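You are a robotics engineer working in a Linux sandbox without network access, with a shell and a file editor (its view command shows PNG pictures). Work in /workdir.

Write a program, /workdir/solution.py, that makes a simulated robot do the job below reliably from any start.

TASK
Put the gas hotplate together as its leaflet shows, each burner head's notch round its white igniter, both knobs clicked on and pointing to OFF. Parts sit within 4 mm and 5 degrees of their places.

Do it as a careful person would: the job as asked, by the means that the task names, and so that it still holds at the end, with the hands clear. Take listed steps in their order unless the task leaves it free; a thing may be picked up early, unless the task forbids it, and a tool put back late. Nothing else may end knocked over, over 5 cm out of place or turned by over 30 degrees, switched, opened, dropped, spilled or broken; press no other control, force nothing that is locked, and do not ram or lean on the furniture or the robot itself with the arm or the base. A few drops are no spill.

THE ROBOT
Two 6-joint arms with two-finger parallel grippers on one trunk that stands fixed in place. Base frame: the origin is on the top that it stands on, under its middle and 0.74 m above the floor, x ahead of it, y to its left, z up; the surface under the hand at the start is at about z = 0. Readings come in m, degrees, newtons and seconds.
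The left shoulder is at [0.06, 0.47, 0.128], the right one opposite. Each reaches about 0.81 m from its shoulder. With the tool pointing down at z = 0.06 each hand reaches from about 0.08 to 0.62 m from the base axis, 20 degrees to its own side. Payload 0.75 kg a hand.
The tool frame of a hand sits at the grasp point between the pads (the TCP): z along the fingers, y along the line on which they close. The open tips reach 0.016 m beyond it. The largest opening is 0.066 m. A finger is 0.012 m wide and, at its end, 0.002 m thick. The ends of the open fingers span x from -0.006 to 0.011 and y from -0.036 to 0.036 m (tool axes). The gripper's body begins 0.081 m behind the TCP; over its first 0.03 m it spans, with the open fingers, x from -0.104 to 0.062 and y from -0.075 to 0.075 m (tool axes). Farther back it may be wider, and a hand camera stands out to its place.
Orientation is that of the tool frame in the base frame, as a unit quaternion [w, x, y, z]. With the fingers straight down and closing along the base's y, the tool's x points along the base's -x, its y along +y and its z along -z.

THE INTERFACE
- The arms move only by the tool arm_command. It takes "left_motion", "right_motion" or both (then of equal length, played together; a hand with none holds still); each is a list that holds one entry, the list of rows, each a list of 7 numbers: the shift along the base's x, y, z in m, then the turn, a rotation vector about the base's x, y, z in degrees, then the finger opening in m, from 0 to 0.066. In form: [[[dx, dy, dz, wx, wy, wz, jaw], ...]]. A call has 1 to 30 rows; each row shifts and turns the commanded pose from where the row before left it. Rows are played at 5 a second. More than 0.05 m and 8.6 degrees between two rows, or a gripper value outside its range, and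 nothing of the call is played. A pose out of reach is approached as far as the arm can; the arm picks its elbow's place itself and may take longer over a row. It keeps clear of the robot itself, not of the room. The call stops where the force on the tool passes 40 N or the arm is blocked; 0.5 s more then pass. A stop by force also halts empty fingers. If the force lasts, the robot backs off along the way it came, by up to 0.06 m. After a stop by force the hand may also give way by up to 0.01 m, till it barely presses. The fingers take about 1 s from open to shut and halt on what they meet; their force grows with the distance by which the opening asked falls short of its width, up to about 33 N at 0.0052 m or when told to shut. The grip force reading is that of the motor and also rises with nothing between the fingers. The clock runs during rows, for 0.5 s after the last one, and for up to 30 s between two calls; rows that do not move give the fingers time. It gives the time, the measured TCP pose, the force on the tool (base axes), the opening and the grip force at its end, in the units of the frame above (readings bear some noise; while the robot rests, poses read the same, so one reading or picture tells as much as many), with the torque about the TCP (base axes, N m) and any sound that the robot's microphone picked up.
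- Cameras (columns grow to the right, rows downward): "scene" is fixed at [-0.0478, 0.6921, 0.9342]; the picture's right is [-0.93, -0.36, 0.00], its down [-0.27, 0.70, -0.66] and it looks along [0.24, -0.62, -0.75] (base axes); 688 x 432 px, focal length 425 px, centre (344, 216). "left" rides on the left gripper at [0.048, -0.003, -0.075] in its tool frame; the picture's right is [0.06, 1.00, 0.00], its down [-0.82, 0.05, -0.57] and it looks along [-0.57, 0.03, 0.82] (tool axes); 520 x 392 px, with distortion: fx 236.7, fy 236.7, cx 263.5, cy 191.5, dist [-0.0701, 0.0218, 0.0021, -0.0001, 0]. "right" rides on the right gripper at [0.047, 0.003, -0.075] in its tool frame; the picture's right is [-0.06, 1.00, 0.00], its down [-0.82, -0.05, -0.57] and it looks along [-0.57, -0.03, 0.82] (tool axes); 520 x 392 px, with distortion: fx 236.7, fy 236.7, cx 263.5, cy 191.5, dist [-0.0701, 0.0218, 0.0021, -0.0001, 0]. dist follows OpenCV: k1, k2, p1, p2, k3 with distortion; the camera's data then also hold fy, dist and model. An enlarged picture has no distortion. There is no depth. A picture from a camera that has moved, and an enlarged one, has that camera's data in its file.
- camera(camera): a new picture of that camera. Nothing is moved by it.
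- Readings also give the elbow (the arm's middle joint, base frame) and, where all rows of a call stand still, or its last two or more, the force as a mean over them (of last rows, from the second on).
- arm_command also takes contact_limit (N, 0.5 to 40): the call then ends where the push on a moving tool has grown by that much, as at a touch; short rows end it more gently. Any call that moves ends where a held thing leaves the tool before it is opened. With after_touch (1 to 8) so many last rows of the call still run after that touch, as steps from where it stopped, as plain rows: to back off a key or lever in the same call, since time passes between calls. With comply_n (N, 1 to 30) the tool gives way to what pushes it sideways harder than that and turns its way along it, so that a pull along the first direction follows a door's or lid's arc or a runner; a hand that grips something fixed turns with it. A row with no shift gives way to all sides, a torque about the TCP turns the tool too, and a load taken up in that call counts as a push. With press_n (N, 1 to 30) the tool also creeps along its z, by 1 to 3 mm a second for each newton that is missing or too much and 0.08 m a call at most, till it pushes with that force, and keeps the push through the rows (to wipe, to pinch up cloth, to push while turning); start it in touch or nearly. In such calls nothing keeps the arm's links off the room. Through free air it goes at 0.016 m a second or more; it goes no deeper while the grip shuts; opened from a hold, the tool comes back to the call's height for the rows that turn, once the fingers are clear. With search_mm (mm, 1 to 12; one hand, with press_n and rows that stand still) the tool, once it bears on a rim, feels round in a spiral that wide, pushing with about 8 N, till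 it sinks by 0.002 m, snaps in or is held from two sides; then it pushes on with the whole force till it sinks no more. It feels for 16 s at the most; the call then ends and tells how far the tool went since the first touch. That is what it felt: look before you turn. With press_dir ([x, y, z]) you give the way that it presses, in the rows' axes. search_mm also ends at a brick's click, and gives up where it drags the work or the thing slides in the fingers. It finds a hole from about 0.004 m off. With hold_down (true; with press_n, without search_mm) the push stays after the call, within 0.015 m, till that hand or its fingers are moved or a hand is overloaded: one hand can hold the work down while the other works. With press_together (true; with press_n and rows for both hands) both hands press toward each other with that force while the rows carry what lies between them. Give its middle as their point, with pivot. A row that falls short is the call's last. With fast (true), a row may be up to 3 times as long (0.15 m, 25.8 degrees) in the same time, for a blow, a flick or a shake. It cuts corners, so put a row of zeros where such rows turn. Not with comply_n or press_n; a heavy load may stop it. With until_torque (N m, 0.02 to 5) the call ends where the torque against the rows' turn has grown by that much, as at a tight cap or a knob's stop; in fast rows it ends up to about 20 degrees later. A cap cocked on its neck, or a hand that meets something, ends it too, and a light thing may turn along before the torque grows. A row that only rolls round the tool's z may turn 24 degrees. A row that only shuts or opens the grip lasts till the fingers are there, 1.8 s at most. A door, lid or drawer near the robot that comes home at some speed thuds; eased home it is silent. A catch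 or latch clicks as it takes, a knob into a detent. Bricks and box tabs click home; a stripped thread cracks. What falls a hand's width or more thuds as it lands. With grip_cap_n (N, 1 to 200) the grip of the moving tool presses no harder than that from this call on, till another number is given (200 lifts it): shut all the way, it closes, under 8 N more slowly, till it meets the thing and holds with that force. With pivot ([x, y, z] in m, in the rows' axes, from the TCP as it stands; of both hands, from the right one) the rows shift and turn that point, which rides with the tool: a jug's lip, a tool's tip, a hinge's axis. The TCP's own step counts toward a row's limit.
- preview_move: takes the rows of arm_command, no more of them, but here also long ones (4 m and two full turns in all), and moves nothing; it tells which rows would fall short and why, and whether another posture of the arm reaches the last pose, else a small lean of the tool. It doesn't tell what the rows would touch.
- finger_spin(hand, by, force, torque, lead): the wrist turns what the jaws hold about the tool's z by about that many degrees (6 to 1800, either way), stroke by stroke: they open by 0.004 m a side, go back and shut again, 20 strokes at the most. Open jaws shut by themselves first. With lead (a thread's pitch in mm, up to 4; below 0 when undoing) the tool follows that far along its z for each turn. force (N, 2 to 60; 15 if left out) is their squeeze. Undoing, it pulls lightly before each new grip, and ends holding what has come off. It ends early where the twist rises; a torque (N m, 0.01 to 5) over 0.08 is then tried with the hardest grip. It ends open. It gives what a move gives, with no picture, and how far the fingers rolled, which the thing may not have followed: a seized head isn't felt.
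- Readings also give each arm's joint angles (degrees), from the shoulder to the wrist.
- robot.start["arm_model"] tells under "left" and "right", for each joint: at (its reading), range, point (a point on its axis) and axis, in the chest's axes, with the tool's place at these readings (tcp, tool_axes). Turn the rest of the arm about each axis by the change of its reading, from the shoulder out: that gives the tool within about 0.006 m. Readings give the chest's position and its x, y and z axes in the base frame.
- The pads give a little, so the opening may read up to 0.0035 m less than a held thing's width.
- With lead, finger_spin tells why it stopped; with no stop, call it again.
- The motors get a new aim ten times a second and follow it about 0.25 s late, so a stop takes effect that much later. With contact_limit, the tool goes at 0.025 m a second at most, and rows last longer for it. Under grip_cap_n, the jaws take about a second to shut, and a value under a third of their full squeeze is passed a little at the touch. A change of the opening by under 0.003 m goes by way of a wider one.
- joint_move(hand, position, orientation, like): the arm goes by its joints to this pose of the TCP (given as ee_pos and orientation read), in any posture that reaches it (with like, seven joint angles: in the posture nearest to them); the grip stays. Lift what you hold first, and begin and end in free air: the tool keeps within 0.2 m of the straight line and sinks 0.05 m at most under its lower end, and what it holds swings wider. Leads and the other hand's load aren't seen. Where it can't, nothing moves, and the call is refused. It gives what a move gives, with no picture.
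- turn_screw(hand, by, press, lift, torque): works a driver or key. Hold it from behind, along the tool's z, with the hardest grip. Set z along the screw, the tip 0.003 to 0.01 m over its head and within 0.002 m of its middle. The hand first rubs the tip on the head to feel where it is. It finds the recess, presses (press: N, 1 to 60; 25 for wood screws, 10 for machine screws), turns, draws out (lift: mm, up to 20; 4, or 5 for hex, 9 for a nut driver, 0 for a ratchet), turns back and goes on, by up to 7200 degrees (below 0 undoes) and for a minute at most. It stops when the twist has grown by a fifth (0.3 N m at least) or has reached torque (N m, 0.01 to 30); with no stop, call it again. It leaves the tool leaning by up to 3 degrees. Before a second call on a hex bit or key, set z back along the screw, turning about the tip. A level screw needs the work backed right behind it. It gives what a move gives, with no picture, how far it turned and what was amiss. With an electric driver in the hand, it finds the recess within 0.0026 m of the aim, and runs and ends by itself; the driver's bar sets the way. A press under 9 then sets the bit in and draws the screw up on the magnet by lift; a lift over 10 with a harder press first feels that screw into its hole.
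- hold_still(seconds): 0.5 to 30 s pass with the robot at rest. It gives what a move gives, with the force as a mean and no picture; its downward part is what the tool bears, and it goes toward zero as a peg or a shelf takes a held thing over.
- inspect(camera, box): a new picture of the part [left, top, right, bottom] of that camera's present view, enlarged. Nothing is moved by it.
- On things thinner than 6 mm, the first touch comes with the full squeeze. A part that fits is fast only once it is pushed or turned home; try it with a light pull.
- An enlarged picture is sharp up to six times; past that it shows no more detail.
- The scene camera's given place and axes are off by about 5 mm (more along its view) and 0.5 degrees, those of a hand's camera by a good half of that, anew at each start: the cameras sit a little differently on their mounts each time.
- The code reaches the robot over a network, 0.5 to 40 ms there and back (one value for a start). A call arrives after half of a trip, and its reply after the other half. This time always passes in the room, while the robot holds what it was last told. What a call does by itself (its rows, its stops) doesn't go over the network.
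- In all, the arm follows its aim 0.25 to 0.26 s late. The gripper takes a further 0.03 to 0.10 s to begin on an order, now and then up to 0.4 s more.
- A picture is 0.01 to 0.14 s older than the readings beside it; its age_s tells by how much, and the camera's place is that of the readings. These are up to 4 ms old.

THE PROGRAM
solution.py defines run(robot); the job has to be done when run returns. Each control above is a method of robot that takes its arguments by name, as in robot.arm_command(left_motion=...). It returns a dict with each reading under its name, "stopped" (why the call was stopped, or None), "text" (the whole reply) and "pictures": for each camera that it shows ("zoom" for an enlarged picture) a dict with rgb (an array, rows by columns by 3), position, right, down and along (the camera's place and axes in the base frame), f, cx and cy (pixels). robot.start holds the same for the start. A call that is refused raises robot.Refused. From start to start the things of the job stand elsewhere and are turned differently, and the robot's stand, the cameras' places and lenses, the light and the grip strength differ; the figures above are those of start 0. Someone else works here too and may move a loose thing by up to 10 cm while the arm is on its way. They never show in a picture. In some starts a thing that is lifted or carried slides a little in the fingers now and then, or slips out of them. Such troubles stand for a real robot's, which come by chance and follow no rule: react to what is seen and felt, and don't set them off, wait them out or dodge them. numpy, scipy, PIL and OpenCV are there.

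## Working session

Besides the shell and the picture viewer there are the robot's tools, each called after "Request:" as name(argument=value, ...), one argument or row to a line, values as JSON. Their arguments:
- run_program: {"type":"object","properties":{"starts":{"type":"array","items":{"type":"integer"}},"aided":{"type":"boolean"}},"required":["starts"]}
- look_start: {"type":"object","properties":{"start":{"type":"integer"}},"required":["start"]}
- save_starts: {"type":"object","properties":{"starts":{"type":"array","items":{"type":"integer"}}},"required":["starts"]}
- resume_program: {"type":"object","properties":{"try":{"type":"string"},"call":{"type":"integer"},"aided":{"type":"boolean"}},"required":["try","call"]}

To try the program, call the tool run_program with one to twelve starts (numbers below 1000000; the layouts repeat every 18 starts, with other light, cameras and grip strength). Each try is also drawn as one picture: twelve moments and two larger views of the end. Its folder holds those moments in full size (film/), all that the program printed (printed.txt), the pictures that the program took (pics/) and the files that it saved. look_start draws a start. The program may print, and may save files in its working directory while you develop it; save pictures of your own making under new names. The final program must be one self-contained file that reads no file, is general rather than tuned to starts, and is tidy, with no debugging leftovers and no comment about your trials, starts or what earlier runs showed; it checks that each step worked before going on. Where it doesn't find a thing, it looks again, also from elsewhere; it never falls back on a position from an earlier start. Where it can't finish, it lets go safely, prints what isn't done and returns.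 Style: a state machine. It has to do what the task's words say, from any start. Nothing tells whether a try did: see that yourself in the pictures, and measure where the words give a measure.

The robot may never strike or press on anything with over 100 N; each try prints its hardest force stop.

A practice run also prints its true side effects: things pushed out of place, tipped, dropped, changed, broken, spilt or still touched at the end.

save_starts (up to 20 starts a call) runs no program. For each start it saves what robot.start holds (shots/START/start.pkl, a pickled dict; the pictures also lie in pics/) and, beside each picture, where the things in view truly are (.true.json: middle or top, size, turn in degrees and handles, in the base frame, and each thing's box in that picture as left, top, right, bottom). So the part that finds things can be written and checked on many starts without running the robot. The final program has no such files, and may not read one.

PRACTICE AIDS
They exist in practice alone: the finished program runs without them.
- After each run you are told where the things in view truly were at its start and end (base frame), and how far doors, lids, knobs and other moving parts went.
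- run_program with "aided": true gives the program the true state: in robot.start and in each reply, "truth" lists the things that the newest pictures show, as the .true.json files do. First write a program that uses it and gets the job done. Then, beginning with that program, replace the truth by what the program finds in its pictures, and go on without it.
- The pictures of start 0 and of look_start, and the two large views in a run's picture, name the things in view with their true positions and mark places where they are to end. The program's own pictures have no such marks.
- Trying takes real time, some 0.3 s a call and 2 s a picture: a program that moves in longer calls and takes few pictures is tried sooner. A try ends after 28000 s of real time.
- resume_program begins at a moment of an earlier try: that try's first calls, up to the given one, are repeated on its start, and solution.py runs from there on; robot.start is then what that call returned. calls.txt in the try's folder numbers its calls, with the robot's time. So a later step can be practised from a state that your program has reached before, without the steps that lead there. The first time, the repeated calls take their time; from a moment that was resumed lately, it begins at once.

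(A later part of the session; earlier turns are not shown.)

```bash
    arms, lying = bench.nearest_arms(part.frame[:3, 3]), part.frame
    spots = free_spots(bench, part, arms if burners else arms[:1])

    def by_way_of(spot, arm, leans):
        errand = plan_errand(bench, arm, part, spot, 0, leans)
        if errand and burners:
            part.frame = errand.target
            onward = plan_seating(bench, part, burners)
            part.frame = lying
            errand.cost += onward.cost if onward else np.inf
        return errand

    return first_roomy(easiest(by_way_of(spot, arm, leans) for spot in spots)
                       for arm in arms for leans in ((0,), (10, -10, 20, -20), (30, -30, 40, -40)))


def neighbours(bench, frame, radius):
    """The parts within a radius of a pose, the uppermost first."""
    near = [part for part in bench.parts
            if norm(part.frame[:2, 3] - frame[:2, 3]) < radius + 0.7 * part.kind.radius]
    return sorted(near, key=lambda part: -part.frame[2, 3] - part.kind.height)


def options(bench, kind, burners):
    """Errands that help to get parts of a kind onto these burners, the most direct first."""
    later = LEAFLET_ORDER[LEAFLET_ORDER.index(kind) + 1:]
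    for burner in burners:
        for part in neighbours(bench, bench.seat(kind, burner), 0.8 * kind.radius):
            if part.kind in later and part.frame[2, 3] > PLATE_HEIGHT / 2:
                yield plan_moving(bench, part)
                return
    loose = [part for part in bench.parts if part.kind is kind and not part.burner]
    loose = [part for part in loose if not part.lies_flat] or loose
    yield easiest(plan_seating(bench, part, burners) for part in loose)
    yield easiest(plan_moving(bench, part, burners) for part in loose)
    for part in loose:
        if not part.lies_flat:
            yield plan_moving(bench, part)
        for place in (part.frame, bench.plate @ pose((-200, 0, 0))):
            for other in neighbours(bench, place, kind.radius + 60):
                if other is not part and not other.burner:
                    yield plan_moving(bench, other)


''')
sub(H,'''    burner: int = 0    # 1 or -1 once it sits on the left or the right burner
''','''    burner: int = 0    # 1 or -1 once it sits on the left or the right burner

    @property
    def lies_flat(self):
        """Whether it lies level on the worktop."""
        return self.frame[2, 3] < 6 and tilt_of(self.frame) < 5
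''')
E
cat > ../src/j_states.py <<'E'
# --------------------------------------------------------------------------
# The state machine
# --------------------------------------------------------------------------

# Where a hand looks for parts from: angle and radius round its shoulder, height and pitch.
STATIONS = [(0, 170, 240, 5), (0, 310, 240, 5), (8, 420, 240, 12), (35, 300, 240, 5),
            (60, 180, 240, 8), (85, 230, 240, 12)]
MORE_STATIONS = [(-25, 220, 240, 5), (30, 430, 240, 5), (-10, 480, 220, 10), (75, 380, 240, 5),
                 (50, 440, 240, 5), (15, 520, 200, 10), (0, 170, 240, -20), (60, 170, 240, -20)]
BURNERS = {1: "left", -1: "right"}
MOST_ERRANDS = 60
MOST_SETBACKS = 25


class State(Enum):
    LOCATE = auto()
    CALIBRATE = auto()
    SURVEY = auto()
    CHOOSE = auto()
    APPROACH = auto()
    GRASP = auto()
    CARRY = auto()
    PUT_DOWN = auto()
    ALIGN = auto()
    INSERT = auto()
    CLICK = auto()
    WITHDRAW = auto()
    RELEASE = auto()
    VERIFY = auto()
    CHECK = auto()
    RECOVER = auto()
    SET_ASIDE = auto()
    FINISH = auto()
    DONE = auto()


class Assembly:
    """Each state is the method of its name, which returns the next state or raises Trouble."""

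    def __init__(self, robot):
        self.bench = Bench(robot)
        self.errand = None
        self.calibrated = False
        self.checked = False      # whether all that is seated has been looked over
        self.shaken = False       # whether something may have fallen on the hotplate since
        self.errands = self.setbacks = self.vain_surveys = 0

    def run(self):
        state = State.LOCATE
        while state is not State.DONE:
            try:
                state = getattr(self, state.name.lower())()
            except Exception as trouble:    # whatever it is, the hands have to end safe
                print(f"{state.name}: {trouble}")
                self.setbacks += 1
                state = State.RECOVER if self.setbacks < MOST_SETBACKS + 4 else State.FINISH

    def locate(self):
        """Finds the hotplate and the leaflet's board."""
        bench = self.bench
        self.calibrated = False
        for arm in bench.arms:
            bench.park(arm)
        if not any(bench.find_plate(look) for look in bench.lookouts()):
            self.vain_surveys += 1
            return State.LOCATE if self.vain_surveys < 2 else State.FINISH
        if not any(bench.find_leaflet(look) for look in bench.lookouts()):
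            print("No leaflet's board is to be seen behind the hotplate.")
        return State.CALIBRATE

    def calibrate(self):
        """Learns the errors of the arms and cameras from views of the hotplate."""
        bench = self.bench
        sightings = [bench.sight_plate(arm) for arm in bench.arms]
        if min(map(len, sightings)) < 3 or bench.calibrate(sum(sightings, [])) > 3:
            raise Trouble("the hands' cameras do not agree on the hotplate")
        bench.correct_scene_camera()
        bench.find_leaflet(bench.scene)
        self.calibrated = True
        return State.SURVEY

    def survey(self):
        """Looks for the lacking parts: where they are likely, all round, and on the hotplate."""
        bench = self.bench
        bench.follow_hints()
        for stations in (STATIONS, MORE_STATIONS):
            for arm in bench.arms:
                bench.sweep(arm, stations)
            bench.follow_hints()
        bench.hints = [(kind, apply(bench.plate, (x, burner * 110, 0)))
                       for kind in bench.lacking()[:1] for burner in BURNERS for x in (10, -110)]
        bench.follow_hints()
        self.vain_surveys += bool(bench.lacking())
        return State.CHOOSE

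    def choose(self):
        """Picks the next errand for the leaflet's first unfinished step."""
        bench = self.bench
        self.errand = None
        if self.errands >= MOST_ERRANDS or self.setbacks >= MOST_SETBACKS:
            return State.FINISH
        if bench.plate_has_moved():
            return State.LOCATE
        undone = self.undone()
        if not undone:
            return State.FINISH if self.checked else State.CHECK
        if self.shaken and all(part.burner or part.lies_flat for part in bench.parts):
            return State.CHECK
        kind = undone[0][0]
        burners = [burner for other, burner in undone if other is kind]
        self.errand = first_roomy(options(bench, kind, burners))
        if not self.errand:
            return State.SURVEY if bench.lacking() and self.vain_surveys < 3 else State.FINISH
        self.errands += 1
        self.checked = False
        self.errand.arm.sounds = ""
        return State.APPROACH

    def approach(self):
        """Comes down over the part, measuring it anew at each height."""
        bench, errand = self.bench, self.errand
        arm, part, kind = errand.arm, errand.part, errand.part.kind
        flat, part.burner = part.lies_flat, 0
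        fingers = apply(part.frame @ errand.tool, hand_points(errand.hold.width))
        top = apply(part.frame, np.vstack(kind.shape.hulls))[:, 2].max() - fingers[:, 2].min()
        top = min(top, 25)
        bench.call_on(arm)
        bench.travel(arm, raised(part.frame @ errand.tool, 70))
        for height, reach in ((70, 20), (top + 22, 5), (top + 5, 3)):
            if height < top + 10:
                arm.set_jaw(errand.hold.opening)
            arm.approach(raised(part.frame @ errand.tool, height), within=height / 15)
            view = arm.look(around(kind, part.frame, reach + 5))
            fit = measure(view, kind, part.frame, reach, LYING if flat else LOOSE, reach > 10)
            if fit.support < (0.55 if flat else 0.45):
                raise Trouble(f"the {kind.name} is not where it was")
            flat = flat and tilt_of(fit.frame) < 5
            part.frame = levelled(fit.frame) if flat else fit.frame
            if reach > 10 and errand.has_worsened(bench):
                return State.CHOOSE
        return State.GRASP

    def grasp(self):
        """Lowers the fingers round the part, shuts them and lifts it a little."""
        errand = self.errand
        arm, part = errand.arm, errand.part
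        goal = part.frame @ errand.tool
        arm.settle(goal, 0.6)
        arm.lower(goal, push=4, steer_to=0)
        if -arm.miss(goal)[2] > (3 if part.lies_flat else 6):
            raise Trouble(f"the fingers do not get round the {part.kind.name}")
        arm.set_jaw(errand.hold.width + 4)
        arm.set_jaw(0)
        if not errand.gap_fits():
            raise Trouble(f"the fingers have missed the {part.kind.name}")
        arm.grip = inv(arm.tool) @ part.frame
        if errand.clicked():
            return State.CLICK
        arm.rise(25)
        self.look_at_load(most_askew=12 if errand.burner else 30)
        return State.CARRY

    def carry(self):
        errand = self.errand
        self.bench.travel(errand.arm, errand.goal(), errand.part)
        if not errand.gap_fits():
            raise Trouble(f"the {errand.part.kind.name} has left the fingers")
        return State.ALIGN if errand.burner else State.PUT_DOWN

    def put_down(self):
        """Lowers the part till the worktop bears it."""
        errand = self.errand
        arm, kind = errand.arm, errand.part.kind
        measure_load(arm, kind)
        goal = errand.goal()
        hanging = -apply(goal @ arm.grip, np.vstack(kind.shape.hulls))[:, 2].min()
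        arm.approach(raised(goal, max(hanging, 0) + 10), within=1.5)
        arm.lower(raised(goal, -10), push=4, steer_to=15)
        return State.RELEASE

    def align(self):
        """Lines the part up just over its place, by views that show both."""
        errand = self.errand
        arm, kind = errand.arm, errand.part.kind
        depth = kind.entry - kind.seat[1]
        for height in (None, depth + 14, depth + 4):
            if height:
                arm.approach(raised(errand.goal(), height), within=1)
            views = [arm.look(), self.look_at_load(most_askew=12)]
            for view in views:
                view.hide(kind.shape.hulls, arm.tool @ arm.grip, margin=1)
            if not self.bench.take_bearings(arm, views):
                raise Trouble("the hotplate is not where it was")
        arm.settle(errand.goal(), kind.play / 2)
        return State.INSERT

    def insert(self):
        """Lowers the part; where it catches, it is shifted a little each way till it sinks."""
        errand = self.errand
        arm, kind = errand.arm, errand.part.kind
        size = 0.9 + 0.4 * errand.misses
        shifts = [turn(z=angle + 45 * errand.misses) @ (size, 0, 0) for angle in (0, 90, 180, 270)]
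        for count, shift in enumerate([np.zeros(3)] * 2 + shifts):
            goal = pose(shift) @ errand.goal()
            if count:
                arm.settle(goal, 0.3, nudges=3)
            arm.lower(raised(goal, -4), push=5, steer_to=kind.guided - kind.seat[1] + 4)
            if -arm.miss(goal)[2] < (7 if kind is KNOB else 2):
                return State.CLICK if kind is KNOB else State.RELEASE
        return State.WITHDRAW

    def click(self):
        """Pushes the knob home and sets it to OFF. If no click is heard, a light pull tells."""
        errand = self.errand
        arm = errand.arm
        for push in (8, 18):
            if push < 10 or not errand.clicked():
                arm.lower(raised(errand.goal(), -6), push)
        if not errand.clicked():
            try:
                arm.rise(5, pull=8)
                return State.WITHDRAW
            except Stuck:
                errand.fast = True
        for _ in range(5):
            twist = arm.miss(errand.goal())[5]
            if abs(twist) > 1:
                arm.move(moved(arm.tool, np.array([0, 0, 0, 0, 0, twist])))
        return State.RELEASE

    def withdraw(self):
        """Lifts a part that has not gone in, to line it up anew."""
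        errand = self.errand
        errand.arm.rise(20)
        errand.misses += 1
        if errand.misses > 2:
            raise Trouble(f"the {errand.part.kind.name} does not go in")
        return State.ALIGN

    def release(self):
        errand = self.errand
        arm = errand.arm
        if arm.grip is not None:
            errand.part.frame, arm.grip = levelled(arm.tool @ arm.grip), None
            arm.set_jaw(errand.hold.width + 5)
        arm.set_jaw(errand.hold.opening)
        arm.rise(30)
        return State.VERIFY

    def verify(self):
        """Looks whether the part has stayed where it was put."""
        bench, errand = self.bench, self.errand
        arm, part, kind = errand.arm, errand.part, errand.part.kind
        arm.jaw = arm.OPEN
        arm.move(arm.drawn_in(raised(arm.tool, 25), np.inf))
        if errand.burner:
            view = arm.look(box=AHEAD)
            view.hide(kind.shape.hulls, errand.target, margin=4)
            bench.take_bearings(arm, [view])
        fit = measure(arm.look(around(kind, errand.target, 12)), kind, errand.target, 10, LOOSE)
        if fit.support < 0.6:
            errand.fast, arm.sounds = False, ""
            raise Trouble(f"the {kind.name} has not stayed where it was put")
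        part.frame = fit.frame
        if errand.burner and in_place(kind, part.frame, errand.target):
            part.burner = errand.burner
        elif errand.clicked() and errand.misses < 3:
            errand.misses += 1
            return State.APPROACH
        elif errand.clicked():
            part.burner = errand.burner
        return State.CHOOSE

    def check(self):
        """Looks over all that is seated; what is out of place counts as lost and is done again."""
        bench = self.bench
        for burner, side in BURNERS.items():
            for part in bench.misplaced(burner):
                print(f"The {side} {part.kind.name} does not sit right.")
                if part.kind is not KNOB:    # a knob is fast, and is not forced off
                    bench.forget(part, part.frame[:3, 3])
        self.checked, self.shaken = True, False
        return State.CHOOSE

    def recover(self):
        """After a setback: sets down what is held, or clears the hand and looks for the part."""
        bench, errand = self.bench, self.errand
        if not self.calibrated:
            return State.LOCATE if self.setbacks < MOST_SETBACKS else State.FINISH
        if not errand:
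            return State.CHOOSE
        arm, part = errand.arm, errand.part
        errand.setbacks += 1
        if errand.clicked() and errand.setbacks < 3:
            return State.RELEASE
        if arm.grip is not None:
            arm.set_jaw(0)
        held = arm.grip is not None and errand.gap_fits()
        bench.mishaps.append((errand.target if held else part.frame) @ errand.tool)
        if held and errand.setbacks == 1:
            return State.SET_ASIDE
        place = (part.frame if arm.grip is None else arm.tool @ arm.grip)[:3, 3]
        self.shaken |= PLATE.solid(*apply(inv(bench.plate), np.r_[place[:2], 0])) < part.kind.radius
        if held and errand.setbacks == 2:
            arm.let_down()
        arm.grip, self.errand = None, None
        bench.forget(part, place)
        arm.set_jaw(max(arm.jaw, errand.hold.opening))
        arm.rise(25)
        return State.SURVEY

    def set_aside(self):
        """Gives up the errand, to put the part on the worktop and take it anew."""
        bench, errand = self.bench, self.errand
        arm, part = errand.arm, errand.part
        spots = [levelled(part.frame)] if part.lies_flat else [
            spot @ pose(rot=turn(z=yaw))
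            for spot in free_spots(bench, part, [arm]) for yaw in range(0, 360, 45)]
        errand.target = min(spots, key=lambda spot: awkwardness(
            bench, arm, part, errand.hold, spot @ errand.tool))
        errand.burner = 0
        arm.rise(12)
        return State.CARRY

    def finish(self):
        """Lets go of anything still held, takes the hands aside and tells what is not done."""
        for arm in self.bench.arms:
            for step in (arm.let_down, arm.let_go, lambda: self.bench.park(arm)):
                try:
                    step()
                except Exception as trouble:    # the remaining steps are still worth taking
                    print(f"FINISH, {arm.side} hand: {trouble}")
        for kind, burner in self.undone():
            print(f"Not done: the {BURNERS[burner]} {kind.name}.")
        return State.DONE

    def undone(self):
        """The (kind, burner) still to be seated, in the leaflet's order."""
        return [(kind, burner) for kind in LEAFLET_ORDER for burner in BURNERS
                if not self.bench.seated(kind, burner)]

    def look_at_load(self, most_askew):
        """Measures how the part sits in the hand, and gives the view of it."""
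        errand, kind = self.errand, self.errand.part.kind
        view = measure_load(errand.arm, kind)
        if not view or errand.askew() > most_askew:
            raise Trouble(f"the {kind.name} does not sit right in the hand")
        return view


def run(robot):
    Assembly(robot).run()
E
python3 - <<'E'
from ed import *
I='src/i_plan.py'
sub(I,'''    setbacks: int = 0
''','''    setbacks: int = 0
    fast: bool = False    # whether a knob has withstood a pull

    def gap_fits(self):
        """Whether the shut fingers are as far apart as the part is wide."""
        return max(self.hold.width - 6, 0.6) < self.arm.gap < self.hold.width + 5

    def clicked(self):
        heard = any(sound in self.arm.sounds for sound in ("snap", "click"))
        return self.part.kind is KNOB and bool(self.burner) and (heard or self.fast)

    def askew(self):
        """Degrees by which the part has tipped in the fingers."""
        return tilt_of(self.tool @ self.arm.grip)

    def goal(self):
        """The tool's pose at the end; a part that has tipped far is left to right itself."""
        return self.target @ (inv(self.arm.grip) if self.askew() < 15 else self.tool)

    def has_worsened(self, bench):
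        """Whether the hold is much harder to take, as the part now lies, than was reckoned."""
        now = awkwardness(bench, self.arm, self.part, self.hold, self.part.frame @ self.tool)
        return now > self.cost + CRAMPED / 2 and not self.clicked()
''')
sub('src/g_find.py','''def in_place(''','''def measure_load(arm, kind):
    """Measures how a part sits in a hand, where it may have slid or swung; gives the view."""
    view = arm.look(around(kind, arm.tool @ arm.grip, 8))
    fits = [measure(view, kind, arm.tool @ arm.grip, 8, LOOSE)]
    if fits[0].support < 0.75:
        pivot = pose(FINGERTIP - (0, 0, 3))
        for swing, slide in [(angle, 0) for angle in range(-60, 61, 10)] + [(0, 4), (0, 8)]:
            guess = arm.tool @ pivot @ pose((0, 0, slide), turn(y=swing)) @ inv(pivot) @ arm.grip
            fits.append(measure(view, kind, guess, 4, LOOSE))
    fit = max(fits, key=lambda fit: fit.support + 0.08 * (fit is fits[0]))
    if fit.support < 0.5:
        return None
    arm.grip = inv(arm.tool) @ fit.frame
    return view


def in_place(''')
sub('src/f_arm.py','''    def look(self''','''    def let_down(self):
        """Lowers what is held straight down till something bears it."""
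        if self.grip is not None:
            self.lower(raised(self.tool, -apply(self.tool, FINGERTIP)[2]), push=4)

    def let_go(self):
        self.grip = None
        if self.jaw < self.gap + 3 < self.OPEN:
            self.set_jaw(self.gap + 14)

    def look(self''')
H='src/h_bench.py'
sub(H,'''"""Searches a camera's view for the hotplate; gives its pose as seen, or None."""''','''"""Searches a camera's view for the hotplate; tells whether it is found."""''')
sub(H,'''                return fit.frame
        return None
''','''                return True
        return False
''')
E
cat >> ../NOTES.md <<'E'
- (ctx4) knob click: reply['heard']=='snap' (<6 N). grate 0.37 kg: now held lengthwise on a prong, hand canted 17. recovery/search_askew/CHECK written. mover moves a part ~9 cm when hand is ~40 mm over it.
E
./build.sh
```

```text
2113 solution.py
```

```bash
cd /workdir; ls; ls src dev; wc -l src/* ; cat dev/build.sh; cat dev/spy.py
```

```text
dev
pics
runs
shots
solution.py
src
start0
dev:
build.sh
core.py
data.py
ed.py
fing.pkl
hp.pkl
lib0.py
mont.py
moved.py
p.sh
plan_test.py
plot.py
remeasure.py
sag.py
show.py
slides.py
spy.py
steps.py
t1.py
t10.py
t2.py
t3.py
t4.py
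t5.py
t6.py
t7.py
t8.py
t9.py
x_survey.py
yawtest.py

src:
a_geom.py
b_shape.py
c_things.py
d_view.py
e_chain.py
f_arm.py
g_find.py
h_bench.py
i_plan.py
j_states.py
   83 src/a_geom.py
   88 src/b_shape.py
  255 src/c_things.py
  195 src/d_view.py
   46 src/e_chain.py
  283 src/f_arm.py
  154 src/g_find.py
  398 src/h_bench.py
  169 src/i_plan.py
  352 src/j_states.py
 2023 total
#!/bin/bash
# build.sh final | build.sh [extra files]
cd /workdir
if [ "$1" = final ]; then cat src/[a-z]_*.py > solution.py; else cat src/[a-z]_*.py "$@" dev/spy.py $POST > solution.py; fi
python3 -c "import ast;ast.parse(open('solution.py').read())" && wc -l solution.py

# ---- development only ----
import pickle, time, traceback
class Spy:
    def __init__(s, robot):
        s._r = robot; s.start = robot.start; s.Refused = robot.Refused; s.log = []; s.notes = []; s.truth = robot.start.get('truth'); s.t = 0
    def __getattr__(s, name):
        def call(**k):
            r = getattr(s._r, name)(**k)
            e = {a: b for a, b in r.items() if a not in ('pictures', 'text')}
            e.update(n=len(s.log) + 1, call=name, args=k, tag=None, pics={c: {a: b for a, b in p.items() if a != 'rgb'} for c, p in r.get('pictures', {}).items()})
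            s.log.append(e); s.t = r.get('time', s.t)
            if r.get('truth') and e['pics']: s.truth = r['truth']
            odd = {a: b for a, b in r.items() if a not in s.start and 'mean force' not in a and 'allow' not in a and 'times;' not in a and a not in ('truth', 'taken')}
            if odd: say('REPLY', odd)
            return r
        return call
SPY = None
def say(*a):
    print(f'[{len(SPY.log)} {SPY.t:.0f}s]', *[np.round(x, 2) if isinstance(x, (np.ndarray, float)) else x for x in a])
def note(what, **k):
    SPY.notes.append(dict(what=what, n=len(SPY.log), **k))
def vec(F): return between(np.eye(4), F)
def hook(owner, name, after):
    f = getattr(owner, name) if not isinstance(owner, dict) else owner[name]
    def g(*a, **k):
        r = f(*a, **k); after(r, *a, **k); return r
    g.__name__ = name
    if isinstance(owner, dict): owner[name] = g
    else: setattr(owner, name, g)
def _looked(v, arm, *a, **k):
    v.n = len(SPY.log); SPY.log[-1].update(frame=v.frame, tool=arm.tool, gap=arm.gap, side=arm.side, joints=arm.joints)
def _scened(v, b, *a, **k):
    v.n = len(SPY.log); SPY.log[-1].update(frame=v.frame)
def true_of(kind, F):
    T = [t for t in SPY.truth or [] if kind.name in t['name']]
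    if not T: return ''
    c = apply(F, (0, 0, kind.height / 2)); t = min(T, key=lambda t: norm(np.array(t['centre']) * 1000 - c))
    return f"| truth off {np.round(c - np.array(t['centre']) * 1000, 1)} yaw {wrap(yaw_of(F) - t['yaw'] - 90, kind.period) if kind.period else 0:.1f} tilt {t['tilt']}"
def _measured(fit, view, kind, guess, reach, spread, turned=False):
    note('measure', view=view.n, frame=view.frame, kind=kind.name, guess=guess, reach=reach, spread=spread, turned=turned, out=fit.frame, support=fit.support)
    if not turned or fit.support > .45: say('  meas', kind.name, 'sup', fit.support, fit.count, 'at', fit.frame[:3, 3].round(1), f'yaw {yaw_of(fit.frame):.1f} tilt {tilt_of(fit.frame):.1f} d', between(guess, fit.frame).round(1), true_of(kind, fit.frame))
def _moved(r, arm, *goals, **k):
    note('move', side=arm.side, err=between(goals[-1], arm.tool), joints=arm.joints, want=arm.posture(goals[-1]), lag=arm.lag, force=arm.force, k=k, at=arm.tool[:3, 3])
hook(Arm, 'look', _looked); hook(Bench, 'scene', _scened); hook(globals(), 'measure', _measured); hook(Arm, 'move', _moved)
hook(Bench, 'calibrate', lambda r, b, s: say('calib', len(s), 'miss', r, 'plate', vec(b.plate), *[(a.offsets.round(1), between(a.given_mount, a.mount).round(1)) for a in b.arms]))
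hook(Bench, 'find_leaflet', lambda r, b: (note('leaflet', plate=b.plate, leaflet=b.leaflet), say('leaflet', None if b.leaflet is None else (apply(b.leaflet, (96, 0, 0)).round(), round(yaw_of(b.leaflet) - 90)))))
def _wrap_state(name):
    f = getattr(Assembly, name)
    def g(self):
        e = self.errand
        say(name.upper(), *((e.part.kind.name, e.arm.side, 'burner', e.burner, 'from', e.part.frame[:3, 3].round(), 'to', e.target[:3, 3].round(), f'cost {e.cost:.2f} lean {180 - tilt_of(e.tool):.0f} yaws {yaw_of(e.part.frame @ e.tool):.0f} {yaw_of(e.target @ e.tool):.0f}') if name == 'approach' else ()))
        note('state', name=name, kind=e and e.part.kind.name)
        r = f(self)
        if name == 'verify': say('  off target', between(e.target, e.part.frame).round(1), 'seated', e.part.burner)
        if name in ('align', 'insert', 'click', 'put_down') and e.arm.grip is not None: say('  miss', e.arm.miss(e.target @ inv(e.arm.grip)), 'gap', e.arm.gap)
        return r
    setattr(Assembly, name, g)
for _s in State:
    if _s is not State.DONE: _wrap_state(_s.name.lower())
hook(Assembly, 'look_at_load', lambda r, a: say('    grip vs plan', between(inv(a.errand.tool), a.errand.arm.grip).round(1), 'gap', a.errand.arm.gap))
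_tb = Bench.take_bearings
FITS = []
hook(Fit, '__init__', lambda r, f, *a, **k: FITS.append(f))
def _take_bearings(b, arm, views, *a, **k):
    t = arm.tool; FITS.clear(); r = _tb(b, arm, views, *a, **k); f = max(FITS, key=lambda f: f.support)
    for view in views: note('bearings', view=view.n, frame=view.frame, out=f.frame, plate=b.plate, parts=[(p.kind.name, p.frame) for p in b.parts if p.burner], hidden=np.packbits(view.hidden), ok=r)
    say('  bearings', r, 'sup', f.support, f.count, between(t, arm.tool)); return r
Bench.take_bearings = _take_bearings
def _trace(name):
    f = getattr(Arm, name)
    def g(arm, *a, **k):
        n = len(SPY.notes); t = arm.tool; f0 = arm.force[2]
        try: return f(arm, *a, **k)
        finally:
            M = [m for m in SPY.notes[n:] if m['what'] == 'move']
            z0 = a[0][2, 3] if name == 'lower' else t[2, 3]
            if M: say(' ', name, f'{t[2, 3] - z0:.1f}/{f0:.0f}', ' '.join(f"{m['at'][2] - z0:.1f}/{m['force'][2]:.0f}" for m in M), 'stray', max(norm(m['at'][:2] - t[:2, 3]) for m in M))
    setattr(Arm, name, g)
_trace('lower'); _trace('rise')
_run = run
def run(robot):
    global SPY
    np.set_printoptions(suppress=True, linewidth=200, legacy='1.25')
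    SPY = Spy(robot); t = time.time()
    try: _run(SPY)
    except Exception: print(traceback.format_exc())
    finally:
        pickle.dump(SPY.log, open('log.pkl', 'wb')); pickle.dump(SPY.notes, open('notes.pkl', 'wb'))
        print(f'real {time.time() - t:.0f} s, cpu {time.process_time():.0f} s, pictures', sum(bool(e['pics']) for e in SPY.log)); print('.' + ' ' * 2500 + '.')
```

```bash
cd /workdir; cat src/j_states.py
```

```text
# --------------------------------------------------------------------------
# The state machine
# --------------------------------------------------------------------------

# Where a hand looks for parts from: angle and radius round its shoulder, height and pitch.
STATIONS = [(0, 170, 240, 5), (0, 310, 240, 5), (8, 420, 240, 12), (35, 300, 240, 5),
            (60, 180, 240, 8), (85, 230, 240, 12)]
MORE_STATIONS = [(-25, 220, 240, 5), (30, 430, 240, 5), (-10, 480, 220, 10), (75, 380, 240, 5),
                 (50, 440, 240, 5), (15, 520, 200, 10), (0, 170, 240, -20), (60, 170, 240, -20)]
BURNERS = {1: "left", -1: "right"}
MOST_ERRANDS = 60
MOST_SETBACKS = 25


class State(Enum):
    LOCATE = auto()
    CALIBRATE = auto()
    SURVEY = auto()
    CHOOSE = auto()
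    APPROACH = auto()
    GRASP = auto()
    CARRY = auto()
    PUT_DOWN = auto()
    ALIGN = auto()
    INSERT = auto()
    CLICK = auto()
    WITHDRAW = auto()
    RELEASE = auto()
    VERIFY = auto()
    CHECK = auto()
    RECOVER = auto()
    SET_ASIDE = auto()
    FINISH = auto()
    DONE = auto()


class Assembly:
    """Each state is the method of its name, which returns the next state or raises Trouble."""

    def __init__(self, robot):
        self.bench = Bench(robot)
        self.errand = None
        self.calibrated = False
        self.checked = False      # whether all that is seated has been looked over
        self.shaken = False       # whether something may have fallen on the hotplate since
        self.errands = self.setbacks = self.vain_surveys = 0

    def run(self):
        state = State.LOCATE
        while state is not State.DONE:
            try:
                state = getattr(self, state.name.lower())()
            except Exception as trouble:    # whatever it is, the hands have to end safe
                print(f"{state.name}: {trouble}")
                self.setbacks += 1
                state = State.RECOVER if self.setbacks < MOST_SETBACKS + 4 else State.FINISH

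    def locate(self):
        """Finds the hotplate and the leaflet's board."""
        bench = self.bench
        self.calibrated = False
        for arm in bench.arms:
            bench.park(arm)
        if not any(bench.find_plate(look) for look in bench.lookouts()):
            self.vain_surveys += 1
            return State.LOCATE if self.vain_surveys < 2 else State.FINISH
        if not any(bench.find_leaflet(look) for look in bench.lookouts()):
            print("No leaflet's board is to be seen behind the hotplate.")
        return State.CALIBRATE

    def calibrate(self):
        """Learns the errors of the arms and cameras from views of the hotplate."""
        bench = self.bench
        sightings = [bench.sight_plate(arm) for arm in bench.arms]
        if min(map(len, sightings)) < 3 or bench.calibrate(sum(sightings, [])) > 3:
            raise Trouble("the hands' cameras do not agree on the hotplate")
        bench.correct_scene_camera()
        bench.find_leaflet(bench.scene)
        self.calibrated = True
        return State.SURVEY

    def survey(self):
        """Looks for the lacking parts: where they are likely, all round, and on the hotplate."""
        bench = self.bench
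        bench.follow_hints()
        for stations in (STATIONS, MORE_STATIONS):
            for arm in bench.arms:
                bench.sweep(arm, stations)
            bench.follow_hints()
        bench.hints = [(kind, apply(bench.plate, (x, burner * 110, 0)))
                       for kind in bench.lacking()[:1] for burner in BURNERS for x in (10, -110)]
        bench.follow_hints()
        self.vain_surveys += bool(bench.lacking())
        return State.CHOOSE

    def choose(self):
        """Picks the next errand for the leaflet's first unfinished step."""
        bench = self.bench
        self.errand = None
        if self.errands >= MOST_ERRANDS or self.setbacks >= MOST_SETBACKS:
            return State.FINISH
        if bench.plate_has_moved():
            return State.LOCATE
        undone = self.undone()
        if not undone:
            return State.FINISH if self.checked else State.CHECK
        if self.shaken and all(part.burner or part.lies_flat for part in bench.parts):
            return State.CHECK
        kind = undone[0][0]
        burners = [burner for other, burner in undone if other is kind]
        self.errand = first_roomy(options(bench, kind, burners))
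        if not self.errand:
            return State.SURVEY if bench.lacking() and self.vain_surveys < 3 else State.FINISH
        self.errands += 1
        self.checked = False
        self.errand.arm.sounds = ""
        return State.APPROACH

    def approach(self):
        """Comes down over the part, measuring it anew at each height."""
        bench, errand = self.bench, self.errand
        arm, part, kind = errand.arm, errand.part, errand.part.kind
        flat, part.burner = part.lies_flat, 0
        fingers = apply(part.frame @ errand.tool, hand_points(errand.hold.width))
        top = apply(part.frame, np.vstack(kind.shape.hulls))[:, 2].max() - fingers[:, 2].min()
        top = min(top, 25)
        bench.call_on(arm)
        bench.travel(arm, raised(part.frame @ errand.tool, 70))
        for height, reach in ((70, 20), (top + 22, 5), (top + 5, 3)):
            if height < top + 10:
                arm.set_jaw(errand.hold.opening)
            arm.approach(raised(part.frame @ errand.tool, height), within=height / 15)
            view = arm.look(around(kind, part.frame, reach + 5))
            fit = measure(view, kind, part.frame, reach, LYING if flat else LOOSE, reach > 10)
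            if fit.support < (0.55 if flat else 0.45):
                raise Trouble(f"the {kind.name} is not where it was")
            flat = flat and tilt_of(fit.frame) < 5
            part.frame = levelled(fit.frame) if flat else fit.frame
            if reach > 10 and errand.has_worsened(bench):
                return State.CHOOSE
        return State.GRASP

    def grasp(self):
        """Lowers the fingers round the part, shuts them and lifts it a little."""
        errand = self.errand
        arm, part = errand.arm, errand.part
        goal = part.frame @ errand.tool
        arm.settle(goal, 0.6)
        arm.lower(goal, push=4, steer_to=0)
        if -arm.miss(goal)[2] > (3 if part.lies_flat else 6):
            raise Trouble(f"the fingers do not get round the {part.kind.name}")
        arm.set_jaw(errand.hold.width + 4)
        arm.set_jaw(0)
        if not errand.gap_fits():
            raise Trouble(f"the fingers have missed the {part.kind.name}")
        arm.grip = inv(arm.tool) @ part.frame
        if errand.clicked():
            return State.CLICK
        arm.rise(25)
        self.look_at_load(most_askew=12 if errand.burner else 30)
        return State.CARRY

    def carry(self):
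        errand = self.errand
        self.bench.travel(errand.arm, errand.goal(), errand.part)
        if not errand.gap_fits():
            raise Trouble(f"the {errand.part.kind.name} has left the fingers")
        return State.ALIGN if errand.burner else State.PUT_DOWN

    def put_down(self):
        """Lowers the part till the worktop bears it."""
        errand = self.errand
        arm, kind = errand.arm, errand.part.kind
        measure_load(arm, kind)
        goal = errand.goal()
        hanging = -apply(goal @ arm.grip, np.vstack(kind.shape.hulls))[:, 2].min()
        arm.approach(raised(goal, max(hanging, 0) + 10), within=1.5)
        arm.lower(raised(goal, -10), push=4, steer_to=15)
        return State.RELEASE

    def align(self):
        """Lines the part up just over its place, by views that show both."""
        errand = self.errand
        arm, kind = errand.arm, errand.part.kind
        depth = kind.entry - kind.seat[1]
        for height in (None, depth + 14, depth + 4):
            if height:
                arm.approach(raised(errand.goal(), height), within=1)
            views = [arm.look(), self.look_at_load(most_askew=12)]
            for view in views:
                view.hide(kind.shape.hulls, arm.tool @ arm.grip, margin=1)
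            if not self.bench.take_bearings(arm, views):
                raise Trouble("the hotplate is not where it was")
        arm.settle(errand.goal(), kind.play / 2)
        return State.INSERT

    def insert(self):
        """Lowers the part; where it catches, it is shifted a little each way till it sinks."""
        errand = self.errand
        arm, kind = errand.arm, errand.part.kind
        size = 0.9 + 0.4 * errand.misses
        shifts = [turn(z=angle + 45 * errand.misses) @ (size, 0, 0) for angle in (0, 90, 180, 270)]
        for count, shift in enumerate([np.zeros(3)] * 2 + shifts):
            goal = pose(shift) @ errand.goal()
            if count:
                arm.settle(goal, 0.3, nudges=3)
            arm.lower(raised(goal, -4), push=5, steer_to=kind.guided - kind.seat[1] + 4)
            if -arm.miss(goal)[2] < (7 if kind is KNOB else 2):
                return State.CLICK if kind is KNOB else State.RELEASE
        return State.WITHDRAW

    def click(self):
        """Pushes the knob home and sets it to OFF. If no click is heard, a light pull tells."""
        errand = self.errand
        arm = errand.arm
        for push in (8, 18):
            if push < 10 or not errand.clicked():
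                arm.lower(raised(errand.goal(), -6), push)
        if not errand.clicked():
            try:
                arm.rise(5, pull=8)
                return State.WITHDRAW
            except Stuck:
                errand.fast = True
        for _ in range(5):
            twist = arm.miss(errand.goal())[5]
            if abs(twist) > 1:
                arm.move(moved(arm.tool, np.array([0, 0, 0, 0, 0, twist])))
        return State.RELEASE

    def withdraw(self):
        """Lifts a part that has not gone in, to line it up anew."""
        errand = self.errand
        errand.arm.rise(20)
        errand.misses += 1
        if errand.misses > 2:
            raise Trouble(f"the {errand.part.kind.name} does not go in")
        return State.ALIGN

    def release(self):
        errand = self.errand
        arm = errand.arm
        if arm.grip is not None:
            errand.part.frame, arm.grip = levelled(arm.tool @ arm.grip), None
            arm.set_jaw(errand.hold.width + 5)
        arm.set_jaw(errand.hold.opening)
        arm.rise(30)
        return State.VERIFY

    def verify(self):
        """Looks whether the part has stayed where it was put."""
        bench, errand = self.bench, self.errand
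        arm, part, kind = errand.arm, errand.part, errand.part.kind
        arm.jaw = arm.OPEN
        arm.move(arm.drawn_in(raised(arm.tool, 25), np.inf))
        if errand.burner:
            view = arm.look(box=AHEAD)
            view.hide(kind.shape.hulls, errand.target, margin=4)
            bench.take_bearings(arm, [view])
        fit = measure(arm.look(around(kind, errand.target, 12)), kind, errand.target, 10, LOOSE)
        if fit.support < 0.6:
            errand.fast, arm.sounds = False, ""
            raise Trouble(f"the {kind.name} has not stayed where it was put")
        part.frame = fit.frame
        if errand.burner and in_place(kind, part.frame, errand.target):
            part.burner = errand.burner
        elif errand.clicked() and errand.misses < 3:
            errand.misses += 1
            return State.APPROACH
        elif errand.clicked():
            part.burner = errand.burner
        return State.CHOOSE

    def check(self):
        """Looks over all that is seated; what is out of place counts as lost and is done again."""
        bench = self.bench
        for burner, side in BURNERS.items():
            for part in bench.misplaced(burner):
                print(f"The {side} {part.kind.name} does not sit right.")
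                if part.kind is not KNOB:    # a knob is fast, and is not forced off
                    bench.forget(part, part.frame[:3, 3])
        self.checked, self.shaken = True, False
        return State.CHOOSE

    def recover(self):
        """After a setback: sets down what is held, or clears the hand and looks for the part."""
        bench, errand = self.bench, self.errand
        if not self.calibrated:
            return State.LOCATE if self.setbacks < MOST_SETBACKS else State.FINISH
        if not errand:
            return State.CHOOSE
        arm, part = errand.arm, errand.part
        errand.setbacks += 1
        if errand.clicked() and errand.setbacks < 3:
            return State.RELEASE
        if arm.grip is not None:
            arm.set_jaw(0)
        held = arm.grip is not None and errand.gap_fits()
        bench.mishaps.append((errand.target if held else part.frame) @ errand.tool)
        if held and errand.setbacks == 1:
            return State.SET_ASIDE
        place = (part.frame if arm.grip is None else arm.tool @ arm.grip)[:3, 3]
        self.shaken |= PLATE.solid(*apply(inv(bench.plate), np.r_[place[:2], 0])) < part.kind.radius
        if held and errand.setbacks == 2:
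            arm.let_down()
        arm.grip, self.errand = None, None
        bench.forget(part, place)
        arm.set_jaw(max(arm.jaw, errand.hold.opening))
        arm.rise(25)
        return State.SURVEY

    def set_aside(self):
        """Gives up the errand, to put the part on the worktop and take it anew."""
        bench, errand = self.bench, self.errand
        arm, part = errand.arm, errand.part
        spots = [levelled(part.frame)] if part.lies_flat else [
            spot @ pose(rot=turn(z=yaw))
            for spot in free_spots(bench, part, [arm]) for yaw in range(0, 360, 45)]
        errand.target = min(spots, key=lambda spot: awkwardness(
            bench, arm, part, errand.hold, spot @ errand.tool))
        errand.burner = 0
        arm.rise(12)
        return State.CARRY

    def finish(self):
        """Lets go of anything still held, takes the hands aside and tells what is not done."""
        for arm in self.bench.arms:
            for step in (arm.let_down, arm.let_go, lambda: self.bench.park(arm)):
                try:
                    step()
                except Exception as trouble:    # the remaining steps are still worth taking
                    print(f"FINISH, {arm.side} hand: {trouble}")
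        for kind, burner in self.undone():
            print(f"Not done: the {BURNERS[burner]} {kind.name}.")
        return State.DONE

    def undone(self):
        """The (kind, burner) still to be seated, in the leaflet's order."""
        return [(kind, burner) for kind in LEAFLET_ORDER for burner in BURNERS
                if not self.bench.seated(kind, burner)]

    def look_at_load(self, most_askew):
        """Measures how the part sits in the hand, and gives the view of it."""
        errand, kind = self.errand, self.errand.part.kind
        view = measure_load(errand.arm, kind)
        if not view or errand.askew() > most_askew:
            raise Trouble(f"the {kind.name} does not sit right in the hand")
        return view


def run(robot):
    Assembly(robot).run()
```

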